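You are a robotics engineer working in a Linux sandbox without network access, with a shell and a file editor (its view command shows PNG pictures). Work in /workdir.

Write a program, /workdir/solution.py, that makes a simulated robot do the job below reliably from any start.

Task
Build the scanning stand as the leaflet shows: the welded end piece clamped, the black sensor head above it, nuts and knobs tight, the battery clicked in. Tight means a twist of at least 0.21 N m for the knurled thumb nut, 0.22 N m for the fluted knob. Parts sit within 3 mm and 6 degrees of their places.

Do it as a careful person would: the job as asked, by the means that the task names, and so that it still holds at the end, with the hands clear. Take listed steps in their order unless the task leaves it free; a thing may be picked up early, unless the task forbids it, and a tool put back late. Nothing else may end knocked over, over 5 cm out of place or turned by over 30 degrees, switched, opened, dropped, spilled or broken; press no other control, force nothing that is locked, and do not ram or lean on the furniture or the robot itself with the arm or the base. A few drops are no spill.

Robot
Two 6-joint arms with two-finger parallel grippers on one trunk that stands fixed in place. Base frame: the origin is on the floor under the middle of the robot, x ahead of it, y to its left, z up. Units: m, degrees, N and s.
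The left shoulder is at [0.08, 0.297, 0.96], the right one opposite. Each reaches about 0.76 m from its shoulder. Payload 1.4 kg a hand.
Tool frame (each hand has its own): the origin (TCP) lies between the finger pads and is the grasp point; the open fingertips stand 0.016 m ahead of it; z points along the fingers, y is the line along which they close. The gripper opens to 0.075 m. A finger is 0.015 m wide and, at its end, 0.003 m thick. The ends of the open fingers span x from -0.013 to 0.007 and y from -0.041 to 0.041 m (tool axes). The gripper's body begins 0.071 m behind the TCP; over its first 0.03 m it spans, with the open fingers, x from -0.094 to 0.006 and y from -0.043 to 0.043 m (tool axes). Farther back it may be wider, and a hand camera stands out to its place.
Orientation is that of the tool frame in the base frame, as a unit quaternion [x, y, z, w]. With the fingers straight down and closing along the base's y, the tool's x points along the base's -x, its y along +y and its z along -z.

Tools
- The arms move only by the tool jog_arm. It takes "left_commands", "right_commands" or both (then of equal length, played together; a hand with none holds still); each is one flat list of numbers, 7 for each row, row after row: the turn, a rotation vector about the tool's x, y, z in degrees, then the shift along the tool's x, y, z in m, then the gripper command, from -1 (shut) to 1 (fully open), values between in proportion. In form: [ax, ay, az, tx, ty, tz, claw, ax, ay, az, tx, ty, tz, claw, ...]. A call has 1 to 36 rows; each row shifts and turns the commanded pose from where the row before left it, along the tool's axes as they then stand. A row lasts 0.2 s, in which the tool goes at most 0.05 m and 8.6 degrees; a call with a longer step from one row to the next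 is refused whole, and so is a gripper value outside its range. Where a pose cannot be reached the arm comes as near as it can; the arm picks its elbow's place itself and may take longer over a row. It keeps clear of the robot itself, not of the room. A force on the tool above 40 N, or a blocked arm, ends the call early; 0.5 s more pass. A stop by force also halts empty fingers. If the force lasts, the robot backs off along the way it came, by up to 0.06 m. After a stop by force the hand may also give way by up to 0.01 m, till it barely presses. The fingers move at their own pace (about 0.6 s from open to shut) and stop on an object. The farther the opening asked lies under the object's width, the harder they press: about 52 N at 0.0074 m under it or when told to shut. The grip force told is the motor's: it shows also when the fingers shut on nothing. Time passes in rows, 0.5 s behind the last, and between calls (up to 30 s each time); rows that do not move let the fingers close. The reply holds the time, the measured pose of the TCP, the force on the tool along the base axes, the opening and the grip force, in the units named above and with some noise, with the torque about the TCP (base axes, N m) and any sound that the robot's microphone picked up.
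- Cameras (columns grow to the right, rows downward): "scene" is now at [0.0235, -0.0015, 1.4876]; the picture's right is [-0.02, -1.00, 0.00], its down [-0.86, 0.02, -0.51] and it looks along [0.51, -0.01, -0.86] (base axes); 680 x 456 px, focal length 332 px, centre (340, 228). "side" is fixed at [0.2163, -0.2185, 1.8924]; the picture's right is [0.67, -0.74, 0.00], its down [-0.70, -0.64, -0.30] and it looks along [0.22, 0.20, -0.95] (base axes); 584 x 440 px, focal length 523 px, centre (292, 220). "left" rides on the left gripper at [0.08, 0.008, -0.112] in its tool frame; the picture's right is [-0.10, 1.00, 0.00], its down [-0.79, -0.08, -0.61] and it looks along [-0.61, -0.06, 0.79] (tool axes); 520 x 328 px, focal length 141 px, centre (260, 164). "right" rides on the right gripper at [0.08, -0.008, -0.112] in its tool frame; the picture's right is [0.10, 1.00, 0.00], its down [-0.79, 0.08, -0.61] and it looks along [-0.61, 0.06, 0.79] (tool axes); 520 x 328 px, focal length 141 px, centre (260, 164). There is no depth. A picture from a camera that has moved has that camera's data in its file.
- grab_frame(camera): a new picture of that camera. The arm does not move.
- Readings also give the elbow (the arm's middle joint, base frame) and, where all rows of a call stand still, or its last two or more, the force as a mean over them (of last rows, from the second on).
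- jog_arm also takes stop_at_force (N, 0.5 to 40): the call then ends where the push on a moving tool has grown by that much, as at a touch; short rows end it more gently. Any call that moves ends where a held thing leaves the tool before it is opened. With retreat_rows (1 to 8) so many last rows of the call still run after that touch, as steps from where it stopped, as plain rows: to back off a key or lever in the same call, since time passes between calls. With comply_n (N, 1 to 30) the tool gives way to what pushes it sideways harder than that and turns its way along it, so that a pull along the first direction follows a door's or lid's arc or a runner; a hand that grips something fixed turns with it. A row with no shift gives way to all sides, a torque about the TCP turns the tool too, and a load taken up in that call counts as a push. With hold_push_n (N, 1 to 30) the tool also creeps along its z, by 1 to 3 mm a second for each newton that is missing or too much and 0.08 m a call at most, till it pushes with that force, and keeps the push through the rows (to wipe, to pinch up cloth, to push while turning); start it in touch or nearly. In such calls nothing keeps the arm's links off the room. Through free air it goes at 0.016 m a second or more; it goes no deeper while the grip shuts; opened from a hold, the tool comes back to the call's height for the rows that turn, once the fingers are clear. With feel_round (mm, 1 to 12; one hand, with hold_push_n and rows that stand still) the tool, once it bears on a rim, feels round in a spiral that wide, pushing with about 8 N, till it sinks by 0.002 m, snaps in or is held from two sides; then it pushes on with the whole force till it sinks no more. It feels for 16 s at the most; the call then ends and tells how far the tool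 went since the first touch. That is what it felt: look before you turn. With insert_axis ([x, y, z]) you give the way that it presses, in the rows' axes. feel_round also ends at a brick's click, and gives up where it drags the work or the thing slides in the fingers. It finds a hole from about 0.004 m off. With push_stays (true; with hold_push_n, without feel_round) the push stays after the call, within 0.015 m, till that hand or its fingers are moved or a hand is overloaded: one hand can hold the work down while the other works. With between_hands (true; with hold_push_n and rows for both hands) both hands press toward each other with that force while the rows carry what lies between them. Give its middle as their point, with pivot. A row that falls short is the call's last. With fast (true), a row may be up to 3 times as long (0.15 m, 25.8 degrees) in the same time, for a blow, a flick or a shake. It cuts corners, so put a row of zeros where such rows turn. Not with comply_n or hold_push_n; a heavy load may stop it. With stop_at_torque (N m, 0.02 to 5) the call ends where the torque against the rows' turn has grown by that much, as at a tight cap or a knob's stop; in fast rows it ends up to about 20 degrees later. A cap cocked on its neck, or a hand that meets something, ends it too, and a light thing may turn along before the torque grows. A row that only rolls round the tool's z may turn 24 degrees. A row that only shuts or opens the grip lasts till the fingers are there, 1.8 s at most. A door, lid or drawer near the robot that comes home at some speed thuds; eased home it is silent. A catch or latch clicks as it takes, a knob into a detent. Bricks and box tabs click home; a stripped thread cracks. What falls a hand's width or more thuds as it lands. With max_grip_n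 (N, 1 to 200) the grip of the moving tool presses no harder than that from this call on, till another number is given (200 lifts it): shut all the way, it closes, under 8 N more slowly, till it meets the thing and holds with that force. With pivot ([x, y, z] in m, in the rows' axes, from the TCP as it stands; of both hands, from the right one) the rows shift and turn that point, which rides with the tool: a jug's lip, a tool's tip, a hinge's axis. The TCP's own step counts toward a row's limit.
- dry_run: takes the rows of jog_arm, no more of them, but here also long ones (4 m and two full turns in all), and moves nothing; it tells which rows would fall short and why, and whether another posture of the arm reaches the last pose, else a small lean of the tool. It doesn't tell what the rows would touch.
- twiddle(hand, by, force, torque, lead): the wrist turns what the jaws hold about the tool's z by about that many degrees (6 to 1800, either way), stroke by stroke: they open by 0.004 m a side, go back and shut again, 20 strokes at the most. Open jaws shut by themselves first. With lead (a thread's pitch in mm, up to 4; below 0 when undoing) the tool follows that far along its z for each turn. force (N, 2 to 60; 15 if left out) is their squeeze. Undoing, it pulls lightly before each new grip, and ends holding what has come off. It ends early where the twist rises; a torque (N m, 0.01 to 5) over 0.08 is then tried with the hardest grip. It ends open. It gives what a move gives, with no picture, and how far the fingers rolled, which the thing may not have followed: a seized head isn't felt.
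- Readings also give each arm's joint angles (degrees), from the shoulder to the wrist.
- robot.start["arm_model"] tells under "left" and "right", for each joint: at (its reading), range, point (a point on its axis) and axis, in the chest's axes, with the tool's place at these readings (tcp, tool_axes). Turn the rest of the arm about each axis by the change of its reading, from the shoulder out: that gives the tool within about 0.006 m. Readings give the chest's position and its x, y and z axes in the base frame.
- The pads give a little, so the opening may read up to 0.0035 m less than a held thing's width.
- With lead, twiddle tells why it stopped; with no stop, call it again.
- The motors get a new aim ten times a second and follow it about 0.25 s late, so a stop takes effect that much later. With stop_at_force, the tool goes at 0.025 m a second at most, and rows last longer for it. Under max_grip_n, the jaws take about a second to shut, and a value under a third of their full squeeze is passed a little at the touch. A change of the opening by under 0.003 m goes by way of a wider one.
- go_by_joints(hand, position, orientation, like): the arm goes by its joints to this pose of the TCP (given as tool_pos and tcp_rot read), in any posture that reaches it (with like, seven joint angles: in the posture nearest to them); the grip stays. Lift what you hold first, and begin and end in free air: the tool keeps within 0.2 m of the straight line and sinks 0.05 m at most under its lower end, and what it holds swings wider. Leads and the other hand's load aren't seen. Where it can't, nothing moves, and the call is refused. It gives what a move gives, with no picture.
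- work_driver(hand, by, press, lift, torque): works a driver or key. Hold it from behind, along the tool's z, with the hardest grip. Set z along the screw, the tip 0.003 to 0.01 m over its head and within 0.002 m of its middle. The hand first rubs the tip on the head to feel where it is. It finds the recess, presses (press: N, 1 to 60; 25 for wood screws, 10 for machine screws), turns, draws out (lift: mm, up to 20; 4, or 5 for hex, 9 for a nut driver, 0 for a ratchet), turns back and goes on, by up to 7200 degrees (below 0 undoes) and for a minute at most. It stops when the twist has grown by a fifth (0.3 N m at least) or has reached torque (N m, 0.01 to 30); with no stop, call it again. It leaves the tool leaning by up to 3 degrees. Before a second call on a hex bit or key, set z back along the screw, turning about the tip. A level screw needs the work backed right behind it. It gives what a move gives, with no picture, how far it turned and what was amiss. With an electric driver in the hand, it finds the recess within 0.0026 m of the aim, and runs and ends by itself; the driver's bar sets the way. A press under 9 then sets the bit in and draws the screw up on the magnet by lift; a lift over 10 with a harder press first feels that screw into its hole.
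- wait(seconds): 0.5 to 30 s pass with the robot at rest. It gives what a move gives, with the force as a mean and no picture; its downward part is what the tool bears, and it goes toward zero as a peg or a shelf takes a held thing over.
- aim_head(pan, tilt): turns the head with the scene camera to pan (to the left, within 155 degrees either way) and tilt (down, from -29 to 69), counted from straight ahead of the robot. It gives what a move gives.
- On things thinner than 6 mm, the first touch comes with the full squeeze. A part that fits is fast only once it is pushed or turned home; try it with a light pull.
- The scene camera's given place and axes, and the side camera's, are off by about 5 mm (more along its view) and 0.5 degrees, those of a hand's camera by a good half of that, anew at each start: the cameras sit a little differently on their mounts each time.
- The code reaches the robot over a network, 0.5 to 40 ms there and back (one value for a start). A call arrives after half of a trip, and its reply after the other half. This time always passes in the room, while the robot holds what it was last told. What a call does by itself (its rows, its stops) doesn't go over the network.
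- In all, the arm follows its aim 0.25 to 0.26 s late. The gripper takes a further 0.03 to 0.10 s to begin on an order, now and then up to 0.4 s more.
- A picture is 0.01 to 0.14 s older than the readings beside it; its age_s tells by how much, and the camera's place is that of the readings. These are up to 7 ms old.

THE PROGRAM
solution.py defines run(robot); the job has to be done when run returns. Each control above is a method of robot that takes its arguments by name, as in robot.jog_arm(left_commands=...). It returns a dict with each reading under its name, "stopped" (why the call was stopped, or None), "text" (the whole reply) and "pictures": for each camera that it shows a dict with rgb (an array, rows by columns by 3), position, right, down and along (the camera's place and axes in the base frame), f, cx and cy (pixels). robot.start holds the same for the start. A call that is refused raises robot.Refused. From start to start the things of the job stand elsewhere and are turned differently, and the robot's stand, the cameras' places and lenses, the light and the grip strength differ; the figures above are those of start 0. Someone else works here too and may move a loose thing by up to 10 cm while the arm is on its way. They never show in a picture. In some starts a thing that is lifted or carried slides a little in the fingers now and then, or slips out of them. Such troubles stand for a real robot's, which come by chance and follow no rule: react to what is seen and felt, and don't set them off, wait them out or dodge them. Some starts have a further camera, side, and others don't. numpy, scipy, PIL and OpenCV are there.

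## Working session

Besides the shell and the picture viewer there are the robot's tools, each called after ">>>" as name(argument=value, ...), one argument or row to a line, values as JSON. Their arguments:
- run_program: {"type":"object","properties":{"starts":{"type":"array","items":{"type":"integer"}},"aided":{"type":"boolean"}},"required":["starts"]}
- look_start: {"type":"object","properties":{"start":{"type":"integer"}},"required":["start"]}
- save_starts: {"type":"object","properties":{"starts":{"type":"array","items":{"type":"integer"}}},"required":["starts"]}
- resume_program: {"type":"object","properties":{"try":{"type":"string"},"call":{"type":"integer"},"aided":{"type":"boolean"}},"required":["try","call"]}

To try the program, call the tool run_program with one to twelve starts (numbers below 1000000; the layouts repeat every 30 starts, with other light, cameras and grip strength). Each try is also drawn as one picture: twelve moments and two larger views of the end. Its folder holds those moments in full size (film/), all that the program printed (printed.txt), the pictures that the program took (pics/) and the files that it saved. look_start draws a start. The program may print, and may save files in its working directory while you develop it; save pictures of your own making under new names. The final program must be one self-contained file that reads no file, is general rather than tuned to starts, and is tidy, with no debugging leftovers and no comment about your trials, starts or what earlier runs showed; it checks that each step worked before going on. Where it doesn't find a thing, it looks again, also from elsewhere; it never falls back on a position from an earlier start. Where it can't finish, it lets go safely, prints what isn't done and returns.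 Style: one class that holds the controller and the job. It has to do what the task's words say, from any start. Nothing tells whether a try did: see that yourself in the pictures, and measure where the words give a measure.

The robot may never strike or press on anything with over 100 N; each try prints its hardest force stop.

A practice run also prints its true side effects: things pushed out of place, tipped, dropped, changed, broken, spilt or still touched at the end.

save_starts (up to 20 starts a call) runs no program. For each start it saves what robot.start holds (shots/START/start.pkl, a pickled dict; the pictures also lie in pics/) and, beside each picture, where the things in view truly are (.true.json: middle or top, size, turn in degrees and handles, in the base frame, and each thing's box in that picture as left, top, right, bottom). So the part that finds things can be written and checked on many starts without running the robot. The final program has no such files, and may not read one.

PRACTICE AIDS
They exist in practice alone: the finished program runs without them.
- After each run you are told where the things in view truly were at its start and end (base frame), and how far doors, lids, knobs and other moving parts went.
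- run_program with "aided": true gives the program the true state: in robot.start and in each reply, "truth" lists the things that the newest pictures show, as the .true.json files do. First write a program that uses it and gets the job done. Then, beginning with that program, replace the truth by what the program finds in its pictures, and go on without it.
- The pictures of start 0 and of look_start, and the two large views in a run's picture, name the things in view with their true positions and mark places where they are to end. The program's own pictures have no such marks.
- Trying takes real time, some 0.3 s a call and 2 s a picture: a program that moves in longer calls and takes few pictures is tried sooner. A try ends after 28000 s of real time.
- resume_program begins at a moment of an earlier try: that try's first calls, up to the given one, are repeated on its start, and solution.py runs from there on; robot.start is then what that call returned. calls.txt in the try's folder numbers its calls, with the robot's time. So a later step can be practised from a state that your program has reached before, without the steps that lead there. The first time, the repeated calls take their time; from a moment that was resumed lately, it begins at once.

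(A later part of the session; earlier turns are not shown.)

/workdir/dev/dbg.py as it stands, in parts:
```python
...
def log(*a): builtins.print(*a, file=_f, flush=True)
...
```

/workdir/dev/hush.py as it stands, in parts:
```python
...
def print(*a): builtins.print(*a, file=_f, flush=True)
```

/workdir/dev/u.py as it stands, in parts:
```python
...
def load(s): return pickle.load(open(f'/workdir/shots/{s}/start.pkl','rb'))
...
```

```bash
cd /workdir/dev; cat p85_screw.py p86_fetch.py p87_job.py; cat dbg.py; cat e12.py
```

```text
    # -------------------------------------------------------- screwing

    def longest_stroke(self, part, seat):
        """The arm, the grip and the part's poses along the best turn that a hand can give it."""
        frames, strokes = seat @ spin(Z, np.arange(720, 0, -8)), []
        for arm in self.arms:
            bodies = self.bodies(arm, part, alone=True)
            for grip in [one for one in part.kind.grips if one.tool[2, 2] < 0]:
                costs = self.pose_costs(arm, frames @ grip.tool, grip.width, 0.02, bodies)
                run = max(np.split(np.arange(len(frames)), np.flatnonzero(costs > 2.5)), key=len)
                worth = 4 - grip.cost - (angle(grip.tool[:3, 2], -Z) / 40) ** 2
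                strokes.append((np.sum(worth - costs[run[1:]]), arm, grip, frames[run[1:]]))
        return max(strokes, key=lambda one: one[0])[1:]

    def height_on_stud(self, arm, part, seat):
        """Looks how far a part on its stud still is above its seat."""
        view = self.look(arm)
        part.pose = fit([(view, view.robot + self.bodies(arm, part)[1:])], part.kind.shape,
                        part.pose, np.diag([0.3 * MM, 0.3 * MM, 3 * MM, 0.1, 0.1, 0.01])).pose
        height = np.clip(offset(part, seat)[2], -MM, part.kind.thread + 0.004)
        part.pose = shifted(seat, height * Z)
        return height

    @staticmethod
    def twist(arm, part):
        """The torque with which the part resists being done up."""
        return arm.moment[2] + np.cross(arm.tool[:3, 3] - part.pose[:3, 3], arm.force)[2]

    def tighten(self, arm, part, path):
        """Turns along this path till the twist is well over tight; the steps taken, else 0."""
        twists = [0] * 5
        for step in path:
            self.follow(arm, np.array([step, step]), free=False)
            twists.append(self.twist(arm, part))
            if np.mean(twists[-2:]) > FIRM_TWIST or np.mean(twists[-5:]) > 0.8 * FIRM_TWIST:
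                return len(twists) - 5
        return 0

    def screw(self, part, seat):
        """Runs a nut or a knob down its stud with a light grip, and does it up with a hard one."""
        arm, grip, frames = self.longest_stroke(part, seat)
        self.take_turn(arm)
        arm.opening, heights = grip.width + 0.009, [np.inf] * 4
        first = shifted(frames[0], offset(part, seat)) @ grip.tool
        self.travel(arm, self.stretched(arm, first, 0.025 * Z))
        self.glide(arm, first)
        for _ in range(600 // len(frames)):
            heights.append(self.height_on_stud(arm, part, seat))
            down = heights[-1] < 0.5 * MM or heights[-5] - heights[-1] < 0.04 * MM * len(frames)
            back, path = (posture(arm, shifted(frames, (heights[-1] - lower) * Z) @ grip.tool)
                          for lower in (0, 2 * MM))
            self.open_to(arm, 0, max_grip_n=200 if down else 20)
            if abs(arm.gap - grip.width + MM) > 0.005:
                self.lose(part, 'is not on its stud')
            if down:
                steps = self.tighten(arm, part, path)
            else:
                steps = 0
                self.follow(arm, path, free=False)
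            if steps and heights[-1] > 0.004:
                self.follow(arm, back[steps - 1::-1], free=False)
                steps = 1
            elif steps:
                self.follow(arm, back[[max(steps - 2, 0)]], free=False)
                self.open_to(arm, grip.width + 0.009)
                part.pose = seat
                return self.lift(arm, 0.03)
            self.open_to(arm, grip.width + 0.009)
            self.follow(arm, back[steps - 1::-1], free=False)
        raise RuntimeError(f'the {part.name} does not get tight')


    # -------------------------------------------------------- fetching

    def reaches(self, arm, part, spots, ahead):
        """Free tool poses of all sorts that have one of these spots so far ahead of the TCP."""
        count, uniform, found = 30000, self.chance.uniform, np.zeros((0, 4, 4))
        for _ in range(20):
            tools = (spin(Z, heading(middle_of(part) - arm.foot[:3, 3]))
                     @ spin(Y, uniform(-95, 10, count)) @ spin(X, self.chance.normal(0, 22, count))
                     @ spin(Z, uniform(-117, 117, count)) @ FINGERS_DOWN)
            tools = shifted(tools, self.chance.choice(spots, (2, count)).mean(0)) @ pose(-ahead * Z)
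            tools = tools[leeway(arm, posture(arm, tools)) > 0][:4000]
            spare = arm_room(arm, posture(arm, tools), 0, self.bodies(arm, part, True), enough=2 * MM)
            found = np.r_[found, tools[spare > MM]]
            if not 0 < len(found) < 3000:
                break
        return found

    def odd_grips(self, arm, part):
        """Grips from any side on a part that lies out of reach of its usual ones."""
        skin, steps = skin_of(part.kind.shape), np.array([0, 0.005, 0.01, 0.02])[:, None, None]
        tools = inverse(part.pose) @ self.reaches(arm, part, apply(part.pose, skin), 0.012)
        grips = [grip for tool in tools
                 if (grip := pinch(skin, tool)) and (grip.firm or top_of(part) > TALL)]
        return [grip for grip in sorted(grips, key=lambda one: one.cost)[:200]
                for balls in [hand_balls(0, min(round(grip.width / MM) + 17, 75))]
                if room(apply(part.pose @ grip.tool, balls[:, :3]) + steps * way_out(part, grip),
                        balls[:, 3], [(part.kind.shape, part.pose)]).min() > MM]

    def presses(self, arm, part):
        """Shut fingertips on a low part, so far beyond its middle that it slides without tipping."""
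        skin, middle = apply(part.pose, skin_of(part.kind.shape)), middle_of(part)
        skin = skin[apart(skin, middle + 0.005 * unit(middle - arm.foot[:3, 3])) < 1.5 * MM]
        spot, back = skin[skin[:, 2].argmax()], inverse(part.pose)
        tools = self.reaches(arm, part, [spot + 2 * MM * Z], 0.015)
        tools = tools[angle(tools[:, :3, 2], -Z) < 72][:200] if top_of(part) < TALL else []
        return [Record(width=0, cost=3.5, point=apply(back, spot), tool=back @ tool, firm=False)
                for tool in tools]

    def best_grips(self, part):
        """The ways, as (cost, arm, grip), to get hold of a part as it lies, the handiest first."""
        options = []
        for arm in self.arms:
            grips = part.kind.grips + self.odd_grips(arm, part) + self.presses(arm, part)
            costs = self.grip_costs(arm, part, part.pose, grips, 0)[0]
            options += [(cost, arm, grip) for cost, grip in zip(costs, grips)]
        return sorted(options, key=lambda one: one[0])

    def handiness(self, part, frame):
        """The cost of the best usual grip on the part at this pose."""
        return min(self.grip_costs(arm, part, frame, part.kind.grips, 0)[0].min()
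                   for arm in self.arms)

    def threatened(self, part):
        """Whether the stand, as it grows, will get in the way of the hand that takes this part."""
        fixtures, names = self.fixtures, list(KINDS)
        self.fixtures = fixtures + [(KINDS[name].shape, seat)
                                    for name in names[:names.index(part.name)]
                                    for seat in KINDS[name].seats]
        later = self.handiness(part, part.pose)
        if later > 3:
            later = self.best_grips(part)[0][0]
        self.fixtures = fixtures
        return later > 3 and self.best_grips(part)[0][0] < later - 2

    def lifting(self, part, options):
        """A move, with one of these grips, to a place beside the plate where the part is handy."""
        stations = [one for one in self.stations(part, part.kind.rests[:2], 30) + self.holders(part)
                    if not ground_height(one.pose[None, :3, 3])]
        for cost, arm, grip in [one for one in options if one[2].firm and one[0] < np.inf][:8]:
            costs = [self.grip_costs(arm, part, one.pose, [grip], 0)[0][0] + one.cost
                     for one in stations]
            for k in np.argsort(costs)[:40]:
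                if costs[k] < np.inf and self.handiness(part, stations[k].pose) < 2:
                    return Record(**vars(self.move(arm, part, grip, stations[k])), cost=cost)
        return None

    def remoteness(self, part):
        """A grid of slides, and how far round the racks the part has still to go after each."""
        grid = corners_of(np.arange(-0.39, 0.07, 0.013), np.arange(-0.26, 0.27, 0.013), (0,))
        spare = room(apply(pose(grid) @ part.pose, part.kind.shape.marks), 0,
                     higher_than(0, self.fixtures))
        steps = apart(grid[:, None], grid)
        costs = steps * (steps < 0.03) * (1 + 8 * ramp(spare, 0.03, 0) ** 3)
        reach = np.min([apart(grid + middle_of(part), arm.foot[:3, 3]) for arm in self.arms], 0)
        return grid, dijkstra(costs, indices=np.flatnonzero(reach < 0.43), min_only=True)

    def dragging(self, part, options):
        """The slide over the table, with one of these grips, that brings the part nearest."""
        lengths, choices = np.arange(0, 0.125, 0.008), [Record(cost=np.inf)]
        grid, remoteness = self.remoteness(part)
        loose = [one for one in options if not one[2].firm and one[0] < np.inf][:6]
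        for cost, arm, grip in loose:
            bodies, tool = self.bodies(arm, part, alone=True), part.pose @ grip.tool
            for turn in heading(arm.foot[:3, 3] - middle_of(part)) + np.arange(-105, 106, 15):
                slides = np.outer(lengths, spin(Z, turn)[:3, 0])
                spare = room(apply(pose(slides) @ part.pose, part.kind.shape.marks), 0,
                             higher_than(0, bodies))
                free = (spare > min(spare[0], 0.012) - MM) & np.isfinite(
                    self.pose_costs(arm, pose(slides) @ tool, grip.width, 0.02, bodies))
                left = remoteness[apart(slides[:, None], grid).argmin(1)]
                gains = (left[0] - left) * np.cumprod(free)
                if gains.max() > 0.015:
                    choices.append(Record(arm=arm, grip=grip, start=part.pose,
                                          end=shifted(part.pose, slides[gains.argmax()]),
                                          cost=cost + 3 - 40 * gains.max()))
        return min(choices, key=lambda one: one.cost)

    def drag(self, part, move):
        """Draws a part over the table, between the fingers or under their shut tips."""
        arm, grip, slide = move.arm, move.grip, (move.end - move.start)[:3, 3]
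        if grip.width:
            self.grasp(part, move)
            self.glide(arm, shifted(arm.tool, slide + 2 * MM * Z), step=0.004, free=False)
            return self.release(arm)
        self.take_turn(arm)
        arm.opening = 0.03
        self.travel(arm, shifted(part.pose @ grip.tool, 0.035 * Z))
        self.track(arm, part)
        arm.opening, tool = 0, part.pose @ grip.tool
        self.approach(arm, shifted(tool, 0.006 * Z), 2 * MM)
        path = posture(arm, pose(np.outer(np.linspace(0, 1, 30), slide)) @ tool)
        path += strain(path, 0.016 * Z, -(PUSH + 1.5 * part.kind.weight) * Z)
        self.follow(arm, np.r_[path[:1], path[:1], path], free=False)
        part.pose = shifted(part.pose, slide)
        return self.glide(arm, shifted(tool, slide + 0.03 * Z), step=0.005, free=False)

    def way_nearer(self, part):
        options = self.best_grips(part)
        return (options[0][2].firm and self.lifting(part, options)
                or self.dragging(part, options))

    def obstacle(self, part, cost):
        """The loose part, if any, without which this one could be fetched at a much lower cost."""
        parts, others = self.parts, [one for one in self.loose() if one is not part]
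        self.parts = [one for one in parts if one.seat is not None]
        move = self.way_nearer(part)
        self.parts = parts
        if not move.cost < cost - 2 or not others:
            return None
        frames = between(move.start, move.end, np.linspace(0, not move.grip.firm, 8))
        joints = posture(move.arm, frames @ move.grip.tool)
        load = np.insert(apply(inverse(move.grip.tool), part.kind.shape.marks), 3, 0.007, 1)
        rooms = [(arm_room(move.arm, joints, move.grip.width + 0.01, [(one.kind.shape, one.pose)],
                           load).clip(0, None) + np.arange(8) * 0.1 * MM).min() for one in others]
        return others[np.argmin(rooms)] if min(rooms) < 0.008 else None

    def fetch(self, part, depth=2):
        """Brings an awkward part nearer, or first takes away what is in the way."""
        move = self.way_nearer(part)
        if depth and (obstacle := self.obstacle(part, move.cost)):
            self.fetch(self.inspect(obstacle), depth - 1)
        elif move.cost == np.inf:
            raise RuntimeError(f'no hand can get at the {part.name}')
        elif move.grip.firm:
            self.pick(part, move)
            self.place(move)
        else:
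            self.drag(part, move)


    # -------------------------------------------------------- building

    def let_go(self, arm):
        """Lowers the held part till it touches something, and opens the fingers."""
        drop = apply(arm.part.pose, arm.part.kind.shape.points)[:, 2].min()
        with suppress(*self.mishaps):
            self.glide(arm, shifted(arm.tool, -drop * Z), free=False, stop_at_force=8)
        if arm.part:
            self.release(arm)

    def recover(self):
        """After a mishap: frees the fingers, draws the hands up and puts down what they hold."""
        for arm in self.arms:
            for _ in range(3):
                with suppress(*self.mishaps):
                    if not arm.part and arm.opening < arm.gap + 0.002:
                        self.open_to(arm, arm.gap + 0.012, max_grip_n=200)
                    if arm.tool[2, 3] < self.parking(arm)[2, 3] - 0.01:
                        self.lift(arm, 0.03, step=0.006, free=False)
                if not arm.part:
                    break
                with suppress(*self.mishaps):
                    self.put_down(arm)
            if arm.part:
                with suppress(*self.mishaps):
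                    self.let_go(arm)

    def persist(self, step, *details, tries=10):
        """Does a step, and again after each mishap; tells whether it came off."""
        for _ in range(tries):
            try:
                step(*details)
                return True
            except self.mishaps as mishap:
                print(f'Mishap: {mishap}.')
                self.recover()
        return False

    def lay_out(self, name):
        """Finds all parts of a kind, and fetches those that the growing stand would shut in."""
        for _ in range(10):
            if self.lacking(name):
                self.survey(name)
            elif part := next((one for one in self.loose(name) if self.threatened(one)), None):
                self.fetch(self.inspect(part))
            else:
                return

    def fit_part(self, name, number):
        """Brings a part into its seat, by as many moves as that takes, and makes it fast."""
        kind = KINDS[name]
        seat = self.carrier @ kind.seats[number]
        goal = Record(pose=shifted(seat, kind.thread * Z), depth=kind.depth, seat=number, cost=0)
        near = seat[:3, 3]
        for _ in range(12):
            for part in self.parts:
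                if (part.name, part.seat) == (name, number):
                    return self.screw(part, seat) if kind.thread else None
            part = self.find(name, near)
            move = self.plan(part, goal)
            if move:
                self.pick(part, move)
                self.place(move)
            else:
                self.fetch(part)
            near = middle_of(part)
        raise RuntimeError(f'the {name} cannot be brought to its seat')

    def prepare(self):
        self.find_bench()
        self.spot([self.overview()], 0.1 * X, 0.64, KINDS)

    def build(self):
        """Does the whole job, and prints what is left undone."""
        steps = [(name, number) for name in KINDS for number in range(len(KINDS[name].seats))]
        if self.persist(self.prepare) and all(self.persist(self.calibrate, arm)
                                              for arm in self.arms):
            for name in KINDS:
                self.persist(self.lay_out, name, tries=3)
            while steps and self.persist(self.fit_part, *steps[0]):
                steps.pop(0)
        for arm in self.arms:
            self.persist(self.park, arm, tries=3)
        for name, number in steps:
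            print(f'Not done: {name} {number + 1} is not fitted.')


def run(robot):
    StandBuilder(robot).build()


import pickle, time, builtins, traceback
np.set_printoptions(precision=1,suppress=True,linewidth=200,floatmode='fixed')
T0 = time.time(); _f = open('out.txt', 'w')
def log(*a): builtins.print(*a, file=_f, flush=True)
def six(T): return np.r_[T[:3,3]*1e3,turn_between(ORIGIN,T)]
class Spy:
    def __init__(s, r): s.r = r; s.start = r.start; s.Refused = r.Refused; s.n = 0; s.t = 0; s.truth = []; s.last = None
    def __getattr__(s, name):
        def call(**k):
            out = getattr(s.r, name)(**k); s.n += 1; s.t = out.get('t', s.t)
            if name == 'grab_frame': s.truth = out.get('truth') or []
            else: s.last = out
            return out
        return call
def short(x):
    if isinstance(x, Record): return getattr(x, 'name', None) or (f'found {x.found:.2f}/{x.count} amt {x.amounts}' if hasattr(x, 'found') else f'{x.arm.name} grip{six(x.grip.tool)} -> {six(x.end)} seat {getattr(x,"seat",0)} c{getattr(x,"cost",0):.1f} q{posture(x.arm,x.end@x.grip.tool)}' if hasattr(x,'end') else f'grip{six(x.tool)}' if hasattr(x, 'width') else f'target{six(x.pose)} seat {x.seat}' if hasattr(x, 'seat') else 'R')
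    if isinstance(x, np.ndarray): return str(six(x) if x.shape == (4, 4) else x * 1e3)
    if isinstance(x, (list, tuple)): return ' '.join(short(y) for y in x)
    return f'{x:.4g}' if isinstance(x, float) else '' if callable(x) or isinstance(x, dict) or x is None else str(x)
class Dbg(StandBuilder):
    def __init__(s, robot): super().__init__(Spy(robot)); s.file = open('log.pkl', 'wb'); s.k = 0; s.depth = 0
    def keep(s, view, **more):
        d = {k: v for k, v in vars(view).items() if k in ('pose', 'focal', 'centre', 'anchored')}
        d['png'] = cv2.imencode('.png', view.rgb.astype(np.uint8))[1]
        d.update(n=s.robot.n, truth=s.robot.truth, parts=[(p.name, p.pose, p.seat) for p in s.parts], leaflet=s.fixtures[-1][1],
                 held=[(a.part.name, a.part.pose) for a in s.arms if a.part],
                 arms=[{k: v for k, v in vars(a).items() if k not in ('part', 'spread')} for a in s.arms], **more)
        pickle.dump(d, s.file); s.file.flush(); s.k += 1
    def look(s, arm, far=False):
        before = arm.tool; v = super().look(arm, far)
        log('  ' * s.depth + f'look#{s.k}', arm.name[0], *([np.r_[(arm.tool[:3,3]-before[:3,3])*1e3, turn_between(before, arm.tool)]] if v.anchored else []))
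        s.keep(v, cam=arm.name); return v
    def overview(s):
        v = super().overview(); log('  ' * s.depth + f'scene#{s.k}'); s.keep(v, cam='scene'); return v
    def read(s, r):
        extra = [l for l in r.get('text', '').split('\n') if l and not l.startswith(('t:', 'left_', 'right_', 'chest', 'head pan', 'stops so far')) and 'allow a turn' not in l]
        if hasattr(s, 'k') and (extra or r.get('stopped')): log('  ' * s.depth + f'!! n{s.robot.n}', r.get('stopped'), '|', ' / '.join(extra)[:400])
        return super().read(r)
    def bear(s, arm, frame, force, rows=2):
        r = super().bear(arm, frame, force, rows); g = getattr(s, 'goal', None)
        if g is not None: log('  ' * s.depth + 'b', force, '>', np.r_[offset(arm.part, g) * 1e3, turn_between(g, arm.part.pose)], f'{arm.force[2]:.1f}')
        return r
    def follow(s, arm, path, free=True, **o):
        d = arm.drag.copy(); r = super().follow(arm, path, free, **o)
        if free and arm.part and arm.part.kind.weight > .9:
            v = strain(arm.posture, apply(arm.hold, arm.part.kind.shape.middle), Z); log('  ' * s.depth + f'weight {((arm.command - arm.joints - arm.ways * DRAG) / DRAG) @ (v / DRAG) / ((v / DRAG) @ (v / DRAG)):.1f}')
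        return r
    def twist(s, arm, part):
        t = super().twist(arm, part); log('  ' * s.depth + f'twist {t:.2f}'); return t
    def height_on_stud(s, arm, part, seat):
        h = super().height_on_stud(arm, part, seat); log('  ' * s.depth + f'height {h*1e3:.1f} t{s.robot.t:.0f}', [(t['centre'][2], t['yaw']) for t in s.robot.truth if t['name'] == part.name and t['centre'][2] > .78]); return h
    def place(s, move):
        s.goal = move.end; a = move.arm
        log('  ' * s.depth + f'place n{s.robot.n} t{s.robot.t:.0f} gap {a.gap*1e3:.1f} force', a.force, 'hold err', six(a.hold @ a.grip.tool)); super().place(move)
    def check_hold(s, arm, slack=1.):
        b = super().check_hold(arm, slack); g = getattr(s, 'goal', ORIGIN)
        log('  ' * s.depth + 'hold', short(b), '>', np.r_[offset(arm.part, g) * 1e3, turn_between(g, arm.part.pose)], f'{arm.force[2]:.1f}'); return b
    def sitting(s, views, part):
        r = super().sitting(views, part); sc, b = s.note
        log('  ' * s.depth + f'sitting {part.name} {r is not None} score {sc:.2f} found {b.found:.2f}/{b.count}', np.r_[-offset(part, b.pose) * 1e3, turn_between(part.pose, b.pose)], s.true(part)); return r
    def true(s, part):
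        T = [(np.array(t['centre']) - BENCH, t['yaw']) for t in s.robot.truth if t['name'] == part.name]
        c, y = min(T, key=lambda t: np.linalg.norm(t[0] - middle_of(part)), default=(None, 0))
        return '' if c is None else f'true-mine {(c - middle_of(part)) * 1e3} yaw {y}'
    def measure(s, views, part):
        super().measure(views, part); log('  ' * s.depth + 'measured', part.name, six(part.pose), f'{part.score:.1f}', s.true(part))
    def checkpoint(s):
        s.read(s.robot.wait(seconds=.5))
        for p in s.parts: del p.kind
        pickle.dump({k: v for k, v in vars(s).items() if k not in ('robot', 'file', 'k', 'depth', 'mishaps') and not callable(v)}, open(f'state{s.robot.n}.pkl', 'wb')); log('CHECKPOINT', s.robot.n, f'real {time.time() - T0:.0f} cpu {time.process_time():.0f}')
        for p in s.parts: p.kind = KINDS[p.name]
    def restore(s, path):
        vars(s).update(pickle.load(open(path, 'rb'))); s.robot.n = int(path.split('state')[-1][:-4])
        for p in s.parts: p.kind = KINDS[p.name]
        s.read(s.robot.start)
def traced(name, entry):
    def call(s, *a, **k):
        if entry: log('  ' * s.depth + f'{name} n{s.robot.n} t{s.robot.t:.0f}', short(a))
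        s.depth += entry
        try: out = getattr(StandBuilder, name)(s, *a, **k)
        except Exception as e:
            if not hasattr(e, 'told'): e.told = 1; log('  ' * s.depth + 'RAISED', name, repr(e), '' if type(e) in (RuntimeError, LookupError) else traceback.format_exc())
            raise
        finally: s.depth -= entry
        if short(out): log('  ' * (s.depth + entry) + name + ' ->', short(out))
        return out
    if hasattr(StandBuilder, name): setattr(Dbg, name, call)
for _n in 'calibrate inspect plan pick insert release screw recover confirm fetch survey fit_part hook sink put_down drag snap let_go'.split(): traced(_n, 1)
for _n in 'track obstacle lifting dragging park lay_out prepare'.split(): traced(_n, 0)
class Over(BaseException): pass
def run(robot):
    global BENCH
    P=[t['centre'] for t in robot.start.get('truth') or [] if t['name']=='square post']
    BENCH=np.array([round(P[0][0]-.595,2)+.482,round(min(p[1] for p in P)-.286,2),.74]) if P else np.zeros(3); log('bench',BENCH*1e3)
    s=Dbg(robot); fit_part=s.fit_part; rec=s.recover
    def capped(*a):
        if s.robot.t>CAP: raise Over
        s.checkpoint(); fit_part(*a)
    def recover():
        rec()
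        if s.robot.t>CAP: raise Over
    s.fit_part=capped; s.recover=recover
    try:
        s.build()
        log('END',s.robot.t)
    except Over: log('OVER',s.robot.t)
    except Exception: log(traceback.format_exc())
CAP=3500
```

```bash
cd /workdir/dev; cat lg.sh ll.sh; ls /workdir /workdir/runs 2>/dev/null | head -30; for s in 37 44 56 36; do echo == $s; grep -n "square post" /workdir/*/031_start$s/out.txt | grep -v "inspect n\|RAISED" | cut -c1-170 | head -14; done
```

```text
# lg.sh RUN from to [exclude]
sed -n "/$2/,/$3/p" /workdir/runs/$1/out.txt | grep -v "${4:-^$}" | sed "/^Traceback/,\$d" | grep -v "^  File\|^ *[~^][~^]\|weight\|inspect ->\|plan ->" | sed 's/\.0\b//g; s/\([^ ]\)  */\1 /g; s/\[ /[/g; s/-0\([] ]\)/0\1/g' | cut -c1-${W:-170}
# ll.sh RUN first last [exclude]
sed -n "$2,$3p" /workdir/runs/$1/out.txt | grep -v "${4:-^$}" | grep -v "^  File\|^ *[~^][~^]\|weight\|inspect ->" | sed 's/\.0\b//g; s/\([^ ]\)  */\1 /g; s/\[ /[/g; s/-0\([] ]\)/0\1/g' | cut -c1-${W:-170}
/workdir:
__pycache__
dev
dev_bak5
dev_bak6
dev_bak7
pics
runs
shots
solution.py
start0
v

/workdir/runs:
003_start1
004_start0
005_start0
006_start20
006_start28
006_start3
007_start3
008_start28
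008_start3
009_start1
010_start10
010_start12
010_start15
010_start19
010_start21
== 37
307:    obstacle -> square post
311:      measured square post [114.1 350.1   2.9   0.1  -0.2  -0.4] 3.2 true-mine [-0.9  0.0  0.6] yaw -90.0
312:      inspect -> square post
313:    fetch n356 t579 square post 1
316:      pick n356 t579 square post left grip[ -0.9   0.0  99.5   0.0 153.0   0.0] -> [-11.0 467.7   0.0  -0.0  -0.0  67.5] seat None c0.2 q[ 24.9  36.1   0.5 -56.7  17.
783:fit_part n893 t1639 square post 0
787:    measured square post [113.5 285.6   4.4   0.1  -0.1  -0.1] 3.0 true-mine [-0.3  0.5 -0.9] yaw -90.0
788:    inspect -> square post
789:  plan n899 t1648 square post target[   0.0 -148.0   22.0    0.0    0.0    0.0] seat 0
791:  pick n899 t1648 square post left grip[ -0.7   0.0  99.3   0.0 135.0   0.0] -> [  -0.0 -148.0   22.0    0.0    0.0    0.0] seat 0 c0.0 q[-50.2  53.2 -29.4 -56.1  32.
834:  confirm n940 t1694 left square post
836:    sitting square post True score 0.89 found 0.91/209 [-1.5  0.2 -0.3  0.1  0.9  0.0] true-mine [ 0.0 -0.0 -0.5] yaw -90.0
838:fit_part n942 t1695 square post 1
842:    measured square post [-14.7 465.5  -0.9   0.1   0.0 -21.9] 1.8 true-mine [-0.3 -0.3  0.4] yaw -22.0
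== 44
200:    obstacle -> square post
204:      measured square post [113.1 351.1   3.8   0.1   0.0  -0.5] 3.1 true-mine [-0.1 -1.0 -0.3] yaw -90.0
205:      inspect -> square post
206:    fetch n287 t532 square post 1
209:      pick n287 t532 square post left grip[ -0.9   0.0  99.5   0.0 153.0   0.0] -> [-183.4  523.9    0.0   -0.0   -0.0   67.5] seat None c0.2 q[ 45.4  16.2  32.2 -73.
866:fit_part n999 t1635 square post 0
870:    measured square post [113.3 286.4   4.0   0.3  -0.1   0.7] 2.8 true-mine [-0.2  0.0 -0.5] yaw -90.0
871:    inspect -> square post
872:  plan n1005 t1645 square post target[   0.0 -148.0   22.0    0.0    0.0    0.0] seat 0
874:  pick n1005 t1645 square post left grip[ -0.7   0.0  99.3   0.0 135.0   0.0] -> [  -0.0 -148.0   22.0    0.0    0.0    0.0] seat 0 c0.0 q[-49.9  55.7 -32.3 -55.6  31
945:  confirm n1075 t1726 left square post
947:    sitting square post True score 1.06 found 0.92/210 [-2.0  0.2 -0.6  0.1  1.3 -0.2] true-mine [ 0.0 -0.0 -0.5] yaw -90.0
949:fit_part n1077 t1727 square post 1
956:fit_part n1087 t1746 square post 1
== 56
616:    obstacle -> square post
620:      measured square post [114.2 349.1   3.5  -0.1  -0.3  -0.6] 2.8 true-mine [-0.7  0.7 -0.0] yaw -90.0
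621:      inspect -> square post
622:    fetch n712 t1263 square post 1
625:      pick n712 t1263 square post left grip[ -0.9   0.0  99.5   0.0 153.0   0.0] -> [ 11.6 257.8   0.0   0.0   0.0   0.0] seat None c0.2 q[-19.3  35.2   3.7 -63.9   8
763:fit_part n852 t1453 square post 0
770:fit_part n862 t1466 square post 0
771:  survey n862 t1466 square post
852:fit_part n1059 t1824 square post 0
853:  survey n1059 t1824 square post
938:fit_part n1257 t2174 square post 0
939:  survey n1257 t2174 square post
1024:fit_part n1456 t2526 square post 0
1025:  survey n1456 t2526 square post
== 36
66:    obstacle -> square post
70:      measured square post [113.1 286.7   4.6   0.2  -0.0  -0.0] 3.1 true-mine [-0.1 -0.4 -1.1] yaw -90.0
71:      inspect -> square post
72:    fetch n105 t244 square post 1
75:      pick n105 t244 square post left grip[ -0.9   0.0  99.5   0.0 153.0   0.0] -> [-81.0 546.1   0.0  -0.0  -0.0  67.5] seat None c0.2 q[ 19.4  20.1  25.4 -63.7  19.8
131:    obstacle -> square post
135:      measured square post [113.8 349.6   4.2   0.0  -0.2   0.1] 3.1 true-mine [-0.5  0.4 -0.7] yaw -90.0
136:      inspect -> square post
137:    fetch n169 t404 square post 1
140:      pick n169 t404 square post left grip[ -0.9   0.0  99.5   0.0 153.0   0.0] -> [ 41.9 546.9   0.0  -0.0  -0.0  67.5] seat None c0.2 q[ 14.4  44.4 -13.5 -47.2  21.
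```

```bash
cd /workdir/dev; cat m1.py; cat > tr.py <<'E'
# tr.py RUN word : prints changes in true places of the named things
import sys,pickle,numpy as np
np.set_printoptions(precision=0,suppress=True)
f=open(f'/workdir/runs/{sys.argv[1]}/log.pkl','rb'); k=0; seen=[]
import types
class U(pickle.Unpickler):
    def find_class(s,m,n):
        try: return super().find_class(m,n)
        except Exception: return types.SimpleNamespace
last={}
while 1:
    try: d=U(f).load()
    except EOFError: break
    for t in d['truth']:
        if sys.argv[2] in t['name']:
            c=np.array(t['centre'])*1e3
            for i,s in enumerate(seen):
                if np.linalg.norm(c-s[0])<2.5: s[2]=k; s[4]=d['n']; break
            else: seen.append([c,k,k,d['n'],d['n'],t['yaw'],t.get('size')])
    k+=1
for s in seen:
    if s[2]-s[1]>=int(sys.argv[3] if len(sys.argv)>3 else 0): print(s[0],f'k{s[1]}-{s[2]} n{s[3]}-{s[4]} yaw',s[5])
E
for s in 37 44 56; do echo == $s; python3 tr.py 031_start$s post 1 | head -20; done
```

```text
import glob,pickle,time,u,sys
exec(''.join(open(f).read() for f in sorted(glob.glob('/workdir/dev/p[0-9]*.py'))))
np.set_printoptions(precision=2,suppress=True,linewidth=200,floatmode='fixed',sign=' ')
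_s=open('/workdir/dev/m0.py').read(); exec(_s[_s.index('def overlay'):_s.index('def locate')]+_s[_s.index('def sharp'):])
def six(T): return np.r_[T[:3,3]*1e3,turn_between(ORIGIN,T)]
def bench(s):
    P=[t for t in u.truth(s%30) if t['name']=='square post']; return np.array([round(P[0]['centre'][0]-.595,2)+.482,round(min(p['centre'][1] for p in P)-.286,2),.74])
def readlog(run):
    out=[]
    with open(f'/workdir/runs/{run}/log.pkl','rb') as f:
        while True:
            try: d=pickle.load(f)
            except Exception: break
            out.append(Record(**d))
    return out
def full(r):
    v=Record(**vars(r)); v.rgb=cv2.imdecode(r.png,1).astype(np.float32); v.floor=np.float32(.15*v.rgb.mean()+1); v.fields={}
    v.arms=[fixarm(a) for a in r.arms]
    if r.cam in('left','right'): v.arm=v.arms[r.cam=='right']; v.hand=arm_bodies(v.arm)[-1]
    return v
_full=full
def full(r):
    v=_full(r); v.colours=None
    v.robot=[b for a in v.arms for b in (arm_bodies(a) if a.name!=r.cam else arm_bodies(a)[-1:])]
    return v
def mock(l):
    s=StandBuilder.__new__(StandBuilder); s.parts=[]; s.fixtures=[(TABLE,ORIGIN),(PLATE,ORIGIN),(RACKS,ORIGIN),(LEAFLET,l.leaflet)]; s.chance=np.random.default_rng(0)
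    s.arms=[fixarm(a) for a in l.arms]; s.trunk=[(TRUNK,s.arms[0].foot@inverse(s.arms[0].stand))]; return s
def mid(p): return apply(p.pose,p.kind.shape.middle)
def truths(L,s):
    T=[]
    for l in L:
        for t in l.truth:
            n=[k for k in KINDS if k.split()[-1] in t['name']]
            if n and all(np.linalg.norm(np.array(t['centre'])-o['centre'])>.008 for o in T): T.append({**t,'name':n[0],'c':np.array(t['centre'])-bench(s)})
    return T
def fixarm(a):
    a=Record(**{**a,'part':None})
    if a.errors.ndim==2: a.errors=np.r_[a.errors[:6].ravel(),0]; a.posture=posture(a,a.tool)
    return a
def ideal(s,c=0.,short=0.):
    b=StandBuilder.__new__(StandBuilder); b.parts=[]; b.chance=np.random.default_rng(0); W=pose(-bench(s))
    b.fixtures=[(TABLE,ORIGIN),(PLATE,ORIGIN),(RACKS,ORIGIN),(LEAFLET,pose((.2,0,0),30*Y))]; b.trunk=[(TRUNK,W)]
    b.arms=[b.new_arm('left',1),b.new_arm('right',-1)]
    for a in b.arms:
        a.foot=W@a.stand; a.errors=0*USUAL; a.errors[6]=c; a.errors[SHORT]=short; a.joints=np.array([48*a.side,-3,9,-42,0,0.]); a.sides=np.zeros(6); a.gap=.075; b.locate(a)
    return b
def restored(path):
    s=StandBuilder.__new__(StandBuilder); vars(s).update(pickle.load(open(path,'rb')))
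    for p in s.parts: p.kind=KINDS[p.name]
    return s
== 37
[595. 400. 830.] k0-91 n7-361 yaw -90.0
[595. 336. 830.] k0-212 n7-904 yaw -90.0
[467. 515. 826.] k94-229 n379-986 yaw -22.0
[482. -98. 848.] k216-251 n936-1080 yaw -90.0
[505. 606. 749.] k230-251 n989-1080 yaw -22.0
== 44
[595. 400. 830.] k0-83 n7-292 yaw -90.0
[595. 336. 830.] k0-221 n7-1010 yaw -90.0
[297. 572. 826.] k86-228 n310-1083 yaw -22.0
[483. -98. 849.] k225-471 n1071-1952 yaw -90.0
[  0. 551.   9.] k230-471 n1093-1952 yaw -132.0
== 56
[595. 250. 830.] k0-151 n7-717 yaw -90.0
[595. 186. 830.] k0-409 n7-1646 yaw -90.0
[490. 158. 826.] k154-184 n735-871 yaw -89.0
[490. 115. 781.] k185-411 n876-1655 yaw -90.0
[482.  46. 888.] k411-422 n1655-1783 yaw -90.0
[493. 125. 778.] k412-504 n1658-2083 yaw -90.0
[484.  47. 858.] k413-417 n1685-1760 yaw -90.0
[488.  52. 881.] k414-416 n1690-1728 yaw -89.0
[482.  48. 848.] k418-421 n1767-1777 yaw -90.0
[ 481. -248.  849.] k425-504 n1807-2083 yaw -90.0
```

```bash
cd /workdir/dev; W=190 sh ll.sh 031_start37 838 856; echo; W=190 sh ll.sh 031_start44 943 956; echo;  W=190 sh ll.sh 031_start56 757 775
```

```text
fit_part n942 t1695 square post 1
  inspect n942 t1695 square post
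    look#218 l
    look#219 l
    measured square post [-14.7 465.5 -0.9 0.1 0 -21.9] 1.8 true-mine [-0.3 -0.3 0.4] yaw -22
  plan n948 t1706 square post target[0 148 22 0 0 0] seat 1
    plan -> left grip[-1 0 134.7 0 162 0] -> [0 148 22 0 0 0] seat 1 c0 q[-14.1 30.1 -5 -42.3 4 13.6]
  pick n948 t1706 square post left grip[-1 0 134.7 0 162 0] -> [0 148 22 0 0 0] seat 1 c0 q[-14.1 30.1 -5 -42.3 4 13.6]
    look#220 l [-0.1 0.1 -0.2 0 0 0]
    RAISED track RuntimeError('the square post has been moved') 
recover n951 t1711 
CHECKPOINT 955 real 1976 cpu 275
fit_part n955 t1716 square post 1
  survey n955 t1716 square post
    scene#221
    inspect n958 t1721 square post
      look#222 l
      look#223 l

  release n1072 t1722 left
    b [0 0 0] > [1.8 0.8 -3.4 -0.1 -0.2 0.5] -0.7
  confirm n1075 t1726 left square post
    look#226 l [-0.2 -1 0.3 0 -0.1 -0.2]
    sitting square post True score 1.06 found 0.92/210 [-2 0.2 -0.6 0.1 1.3 -0.2] true-mine [0 0 -0.5] yaw -90
CHECKPOINT 1077 real 1698 cpu 169
fit_part n1077 t1727 square post 1
  inspect n1077 t1727 square post
    look#227 l
    look#228 l
    RAISED inspect LookupError('the square post is not where it was') 
recover n1083 t1740 
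CHECKPOINT 1087 real 1707 cpu 171
fit_part n1087 t1746 square post 1

  release n847 t1449 left
    b [0 0 0] > [-1.3 -2.4 0.4 -0.1 -0.2 -0.2] 3.7
  confirm n850 t1452 left reference target
    look#179 l [-0.1 -0.2 0.1 0 0 0]
    sitting reference target True score 0.73 found 0.89/94 [0.2 1.1 -0.9 2.3 -0.3 0] true-mine [0 0 0.1] yaw -95
CHECKPOINT 852 real 1505 cpu 159
fit_part n852 t1453 square post 0
  inspect n852 t1453 square post
    look#180 l [-0.1 -0.5 0.4 -0.1 0.1 -0.1]
    look#181 l [0.4 0.3 0 0.1 -0.1 0.1]
    RAISED inspect LookupError('the square post is not where it was') 
recover n858 t1460 
CHECKPOINT 862 real 1514 cpu 160
fit_part n862 t1466 square post 0
  survey n862 t1466 square post
    scene#182
    inspect n865 t1474 square post
      look#183 r
      look#184 r
```

```bash
cd /workdir/dev; cat p40_arm.py
```

```text
# ------------------------------------------------------------------- arms

AXES = (Z, Y, Y, Y, X, Z)
LINKS = pose([(0.02, 0, 0), (0, 0, 0.264), (0.245, 0, 0.06), (0, 0, -0.074), (0, 0, 0),
              (-0.044, 0, -0.1663)])
MASSES = [(1, 1.47, (0, 0, 0.13)), (2, 0.98, (0.12, 0, 0.055)), (3, 0.47, (0.055, 0, -0.055)),
          (4, 0.4, (0, 0, 0)), (5, 0.6, (0, 0, -0.055))]
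STRAIGHT = -76.24
LOWEST = np.array([-140, -80, STRAIGHT + 8, -174, -84, -117])
HIGHEST = np.array([140, 115, 80, -4, 84, 117])
RESERVE = np.array([2, 2, 6, 1.8, 3, 0.8])
FINGERS_DOWN = spin(Y, 180)
EYE = np.array([0.08, 0, -0.112])

# About how far each joint trails its command through friction, and its N m for each degree.
DRAG = np.array([0.27, 0.8, 0.6, 0.65, 0.35, 0.4])
STIFFNESS = np.radians([80, 80, 80, 10, 10, 10])

# What the readings may be off by: small motions of the camera on the hand, of the arm's foot and
# of the hand; the joints' offsets, their give for each N m and their play; and the loss of reach
# with the elbow nearly straight. USUAL holds the likeliest values and DOUBT their sigmas.
MOUNT, FOOT, WANDER, OFFSET, GIVE, PLAY = (slice(first, first + 6) for first in range(0, 36, 6))
SHORT = 36
USUAL = np.r_[np.zeros(24), (0, 0.05, 0.035, 0.5, 0.9, 0), (0.16, 0.05, 0, 0, 0.05, 0.05), 3 * MM]
DOUBT = np.r_[[3 * MM] * 3, [0.25] * 3, [10 * MM] * 3, [1.0] * 3, [0.8 * MM] * 3, [0.25] * 3,
              (1, 1, 1, 3, 2, 4), (0.01, 0.03, 0.03, 0.25, 0.4, 0.01), [0.06] * 6, 3 * MM]

UPPER_ARM, FOREARM = 0.264, np.hypot(0.245, 0.06)
BENDS = np.linspace(0, 175, 701)
SPANS = np.abs(UPPER_ARM + FOREARM * np.exp(1j * np.radians(BENDS)))


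def straightness(bend):
    """How strongly an error of reach tells on the elbow; 1 at a bend of 20 degrees."""
    lever = np.sin(np.radians(np.maximum(bend, 6) / 2))
    return 0.188 * lever / (lever ** 2 + 0.0025)


def chain(joints, short=0.0):
    """The poses of the six links and of the tool, in the axes of the arm's foot."""
    frames, frame = [], np.eye(4)
    for k in range(6):
        frames.append(frame @ spin(AXES[k], joints[..., k]))
        frame = frames[-1] @ LINKS[k]
        if k == 2:
            loss = np.asarray(short * straightness(joints[..., 2] - STRAIGHT) ** 2)[..., None]
            frame = shifted(frame, -loss * unit((frame - frames[1])[..., :3, 3]))
    return frames + [frame @ FINGERS_DOWN]


def joints_for(tool, short=0.0):
    """The joint angles for a tool pose in the foot's axes; out of reach the arm is straight."""
    wrist = apply(tool, np.array([-0.044, 0, -0.1663]))
    swing = heading(wrist)
    hand = (spin(Z, -swing) @ tool @ FINGERS_DOWN)[..., :3, :3]
    pitch = np.arctan2(hand[..., 0, 2], hand[..., 2, 2])
    out = np.hypot(wrist[..., 0], wrist[..., 1]) - 0.02 + 0.074 * np.sin(pitch)
    up = wrist[..., 2] + 0.074 * np.cos(pitch)
    spans = SPANS - short * straightness(BENDS) ** 2
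    widest = np.argmax(spans)
    bend = np.radians(np.interp(-np.hypot(out, up), -spans[widest:], BENDS[widest:], left=0))
    shoulder = np.arctan2(out, up) - np.angle(UPPER_ARM + FOREARM * np.exp(1j * bend))
    elbow = bend + np.radians(STRAIGHT)
    rest = [shoulder, elbow, pitch - shoulder - elbow, -np.arcsin(hand[..., 1, 2].clip(-1, 1)),
            np.arctan2(hand[..., 1, 0], hand[..., 1, 1])]
    return np.stack([swing, *np.degrees(rest)], -1)


def weight_torques(joints):
    frames, torques = chain(joints), np.zeros_like(joints)
    for link, mass, centre in MASSES:
        at = apply(frames[link], np.array(centre, float))
        for k in range(link + 1):
            moment = np.cross(at - frames[k][..., :3, 3], -9.81 * mass * Z)
            torques[..., k] += np.sum(moment * (frames[k][..., :3, :3] @ AXES[k]), -1)
    return torques


def strain(joints, point, force):
    """How far the command must lead the joints to exert a force at this point of the tool."""
    *frames, tool = chain(joints)
    torques = [np.sum(np.cross(apply(tool, point) - frame[..., :3, 3], force)
                      * (frame[..., :3, :3] @ axis), -1) for frame, axis in zip(frames, AXES)]
    return np.stack(torques, -1) / STIFFNESS


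def joint_errors(errors, joints, sides):
    """By how much the joints truly stand off their readings, on these sides of their play."""
    return (errors[..., OFFSET] + errors[..., GIVE] * weight_torques(joints)
            - errors[..., PLAY] * sides)


def true_tool(arm, errors):
    """Where the tool truly is on the bench, given these errors of the readings."""
    joints = arm.joints + joint_errors(errors, arm.joints, arm.sides)
    return (small_motion(errors[..., FOOT]) @ arm.foot @ chain(joints, errors[..., SHORT])[-1]
            @ small_motion(errors[..., WANDER]))


def true_chain(arm, joints):
    """The links and the tool on the bench, at these true joint angles."""
    foot = small_motion(arm.errors[FOOT]) @ arm.foot
    return foot @ np.array(chain(joints, arm.errors[SHORT]))


def posture(arm, tools):
    """The true joint angles that put the tool at these poses on the bench."""
    foot, wander = small_motion(arm.errors[FOOT]) @ arm.foot, small_motion(arm.errors[WANDER])
    return joints_for(inverse(foot) @ tools @ inverse(wander), arm.errors[SHORT])


def leeway(arm, joints):
    """How far the joint nearest to its limit is from it, be it truly or as it reads."""
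    both = np.array([joints, joints - arm.errors[OFFSET]])
    return np.minimum(both - LOWEST, HIGHEST - both).min((0, -1))


# A finger from its tip to its root: z, the least x and the thickness.
FINGER = np.array([(16, -5, 2.5), (10, -10, 3.2), (-8, -23, 6), (-34, -54, 16), (-52, -94, 23),
                   (-71, -94, 23)])


def finger_outline(gap):
    half = gap / 2 / MM
    line = [(6.5, half + 22.95, -50), (6.5, half + 16, -34), (6.5, half + 5.9, -8),
            (6.5, half + 2.57, 14.2), (6.5, half, 14.2), (-10.1, half, 10), (-24, half, -10),
            (-35.2, half, -28)]
    facing = np.array([0.6, 0, -0.8])
    return joined(*[drawn(np.array(line) * (1, s, 1), facing, closed=False) for s in SIDES])


@cache
def hand_shape(gap_mm):
    pieces = [solid(corners_of((-94, 8), (-50, 50), (-105, -68)), 50),
              lathed((34, -105), (34, -200), x=-44)]
    for s in SIDES:
        for section in (FINGER[:3], FINGER[2:]):
            pieces.append(solid(np.vstack([
                corners_of((x, 6.5), (s * gap_mm / 2, s * (gap_mm / 2 + thick)), (z,))
                for z, x, thick in section]), 50))
    return joined(*pieces)


@cache
def hand_balls(side, gap_mm):
    """Balls, as rows of place and radius in the tool's axes, that cover the hand and camera."""
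    balls = [(x, y, -88, 23) for x in (-77, -44, -11) for y in (-33, 0, 33)]
    balls += [(-44, 0, z, 40) for z in (-125, -155, -185)] + [(84, 8 * side, -117, 21)]
    balls += [(x, 4 * side, -120, 11) for x in (5, 22, 39, 56)]
    balls += [(-91, s * (gap_mm / 2 + y), -55.5, 5) for s in SIDES for y in (3, 20)]
    for z in (14, 9, 3, -4, -12, -22, -33, -45, -58):
        least, thick = (np.interp(-z, -FINGER[:, 0], FINGER[:, k]) for k in (1, 2))
        radius = thick / 2 + np.interp(-z, (-14, 20), (0.6, 3))
        count = int((6.5 - least - thick) / (1.6 * radius + 1)) + 2
        balls += [(x, s * (gap_mm + thick) / 2, z, radius) for s in SIDES
                  for x in np.linspace(least + thick / 2, 6.5 - thick / 2, count)]
    return np.array(balls) * MM


TRUNK = joined(box(480, 960, 0, 905, x=-65), lathed((70, 900), (70, 1550)),
               *[lathed((80, 900), (80, 1000), x=60, y=300 * s) for s in SIDES])
LINK_BALLS = {2: np.array([(x, 0, 60, 42) for x in (50, 100, 150, 200, 245)]) * MM,
              3: np.array([(45, 0, -25, 42), (45, 0, -74, 45), (0, 0, -74, 42)]) * MM}
LINK_SHAPES = {1: joined(box(90, 100, -50, 310)), 2: joined(box(330, 90, -45, 100, x=120)),
               3: joined(box(130, 90, -115, 40, x=25)), 6: joined(box(100, 46, -134, -98, x=52))}


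def arm_bodies(arm):
    """The arm's links and its hand as (shape, pose) bodies."""
    frames = true_chain(arm, arm.posture)
    return ([(shape, frames[link]) for link, shape in LINK_SHAPES.items()]
            + [(hand_shape(round(arm.gap / MM)), arm.tool)])


def arm_room(arm, joints, gap, bodies, load=np.zeros((0, 4)), enough=0.03):
    """The arm's distance from the bodies in these postures; load holds more balls on the hand."""
    frames = true_chain(arm, joints)
    balls = {**LINK_BALLS, 6: np.r_[hand_balls(arm.side, round(gap / MM)), load]}
    centres = [apply(frames[link], rows[:, :3]) for link, rows in balls.items()]
    radii = np.vstack(list(balls.values()))[:, 3]
    return room(np.concatenate(centres, -2), radii, bodies, enough)


def room(centres, radii, bodies, enough=0.03):
    """For each set of balls, the least distance to these bodies, capped at enough."""
    points = centres.reshape(-1, 3)
    radii = np.broadcast_to(radii, centres.shape[:-1]).ravel()
    free = np.full(len(points), enough)
    for shape, frame in bodies:
        corners = apply(frame, shape.points)
        near = np.arange(len(points))
        for k in (2, 1, 0):
            at, margin = points[near, k], radii[near] + enough
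            near = near[(at > corners[:, k].min() - margin) & (at < corners[:, k].max() + margin)]
        local = apply(inverse(frame), points[near])
        for one in shape.solids if len(near) else ():
            off = local - one.middle
            over = np.abs(off) - one.half
            if one.round:
                over = np.c_[np.hypot(off[:, 0], off[:, 1]) - one.half[0], over[:, 2]]
            distance = np.linalg.norm(over.clip(0, None), axis=1) + over.max(1).clip(None, 0)
            free[near] = np.minimum(free[near], distance - radii[near])
    return free.reshape(centres.shape[:-1]).min(-1)
```

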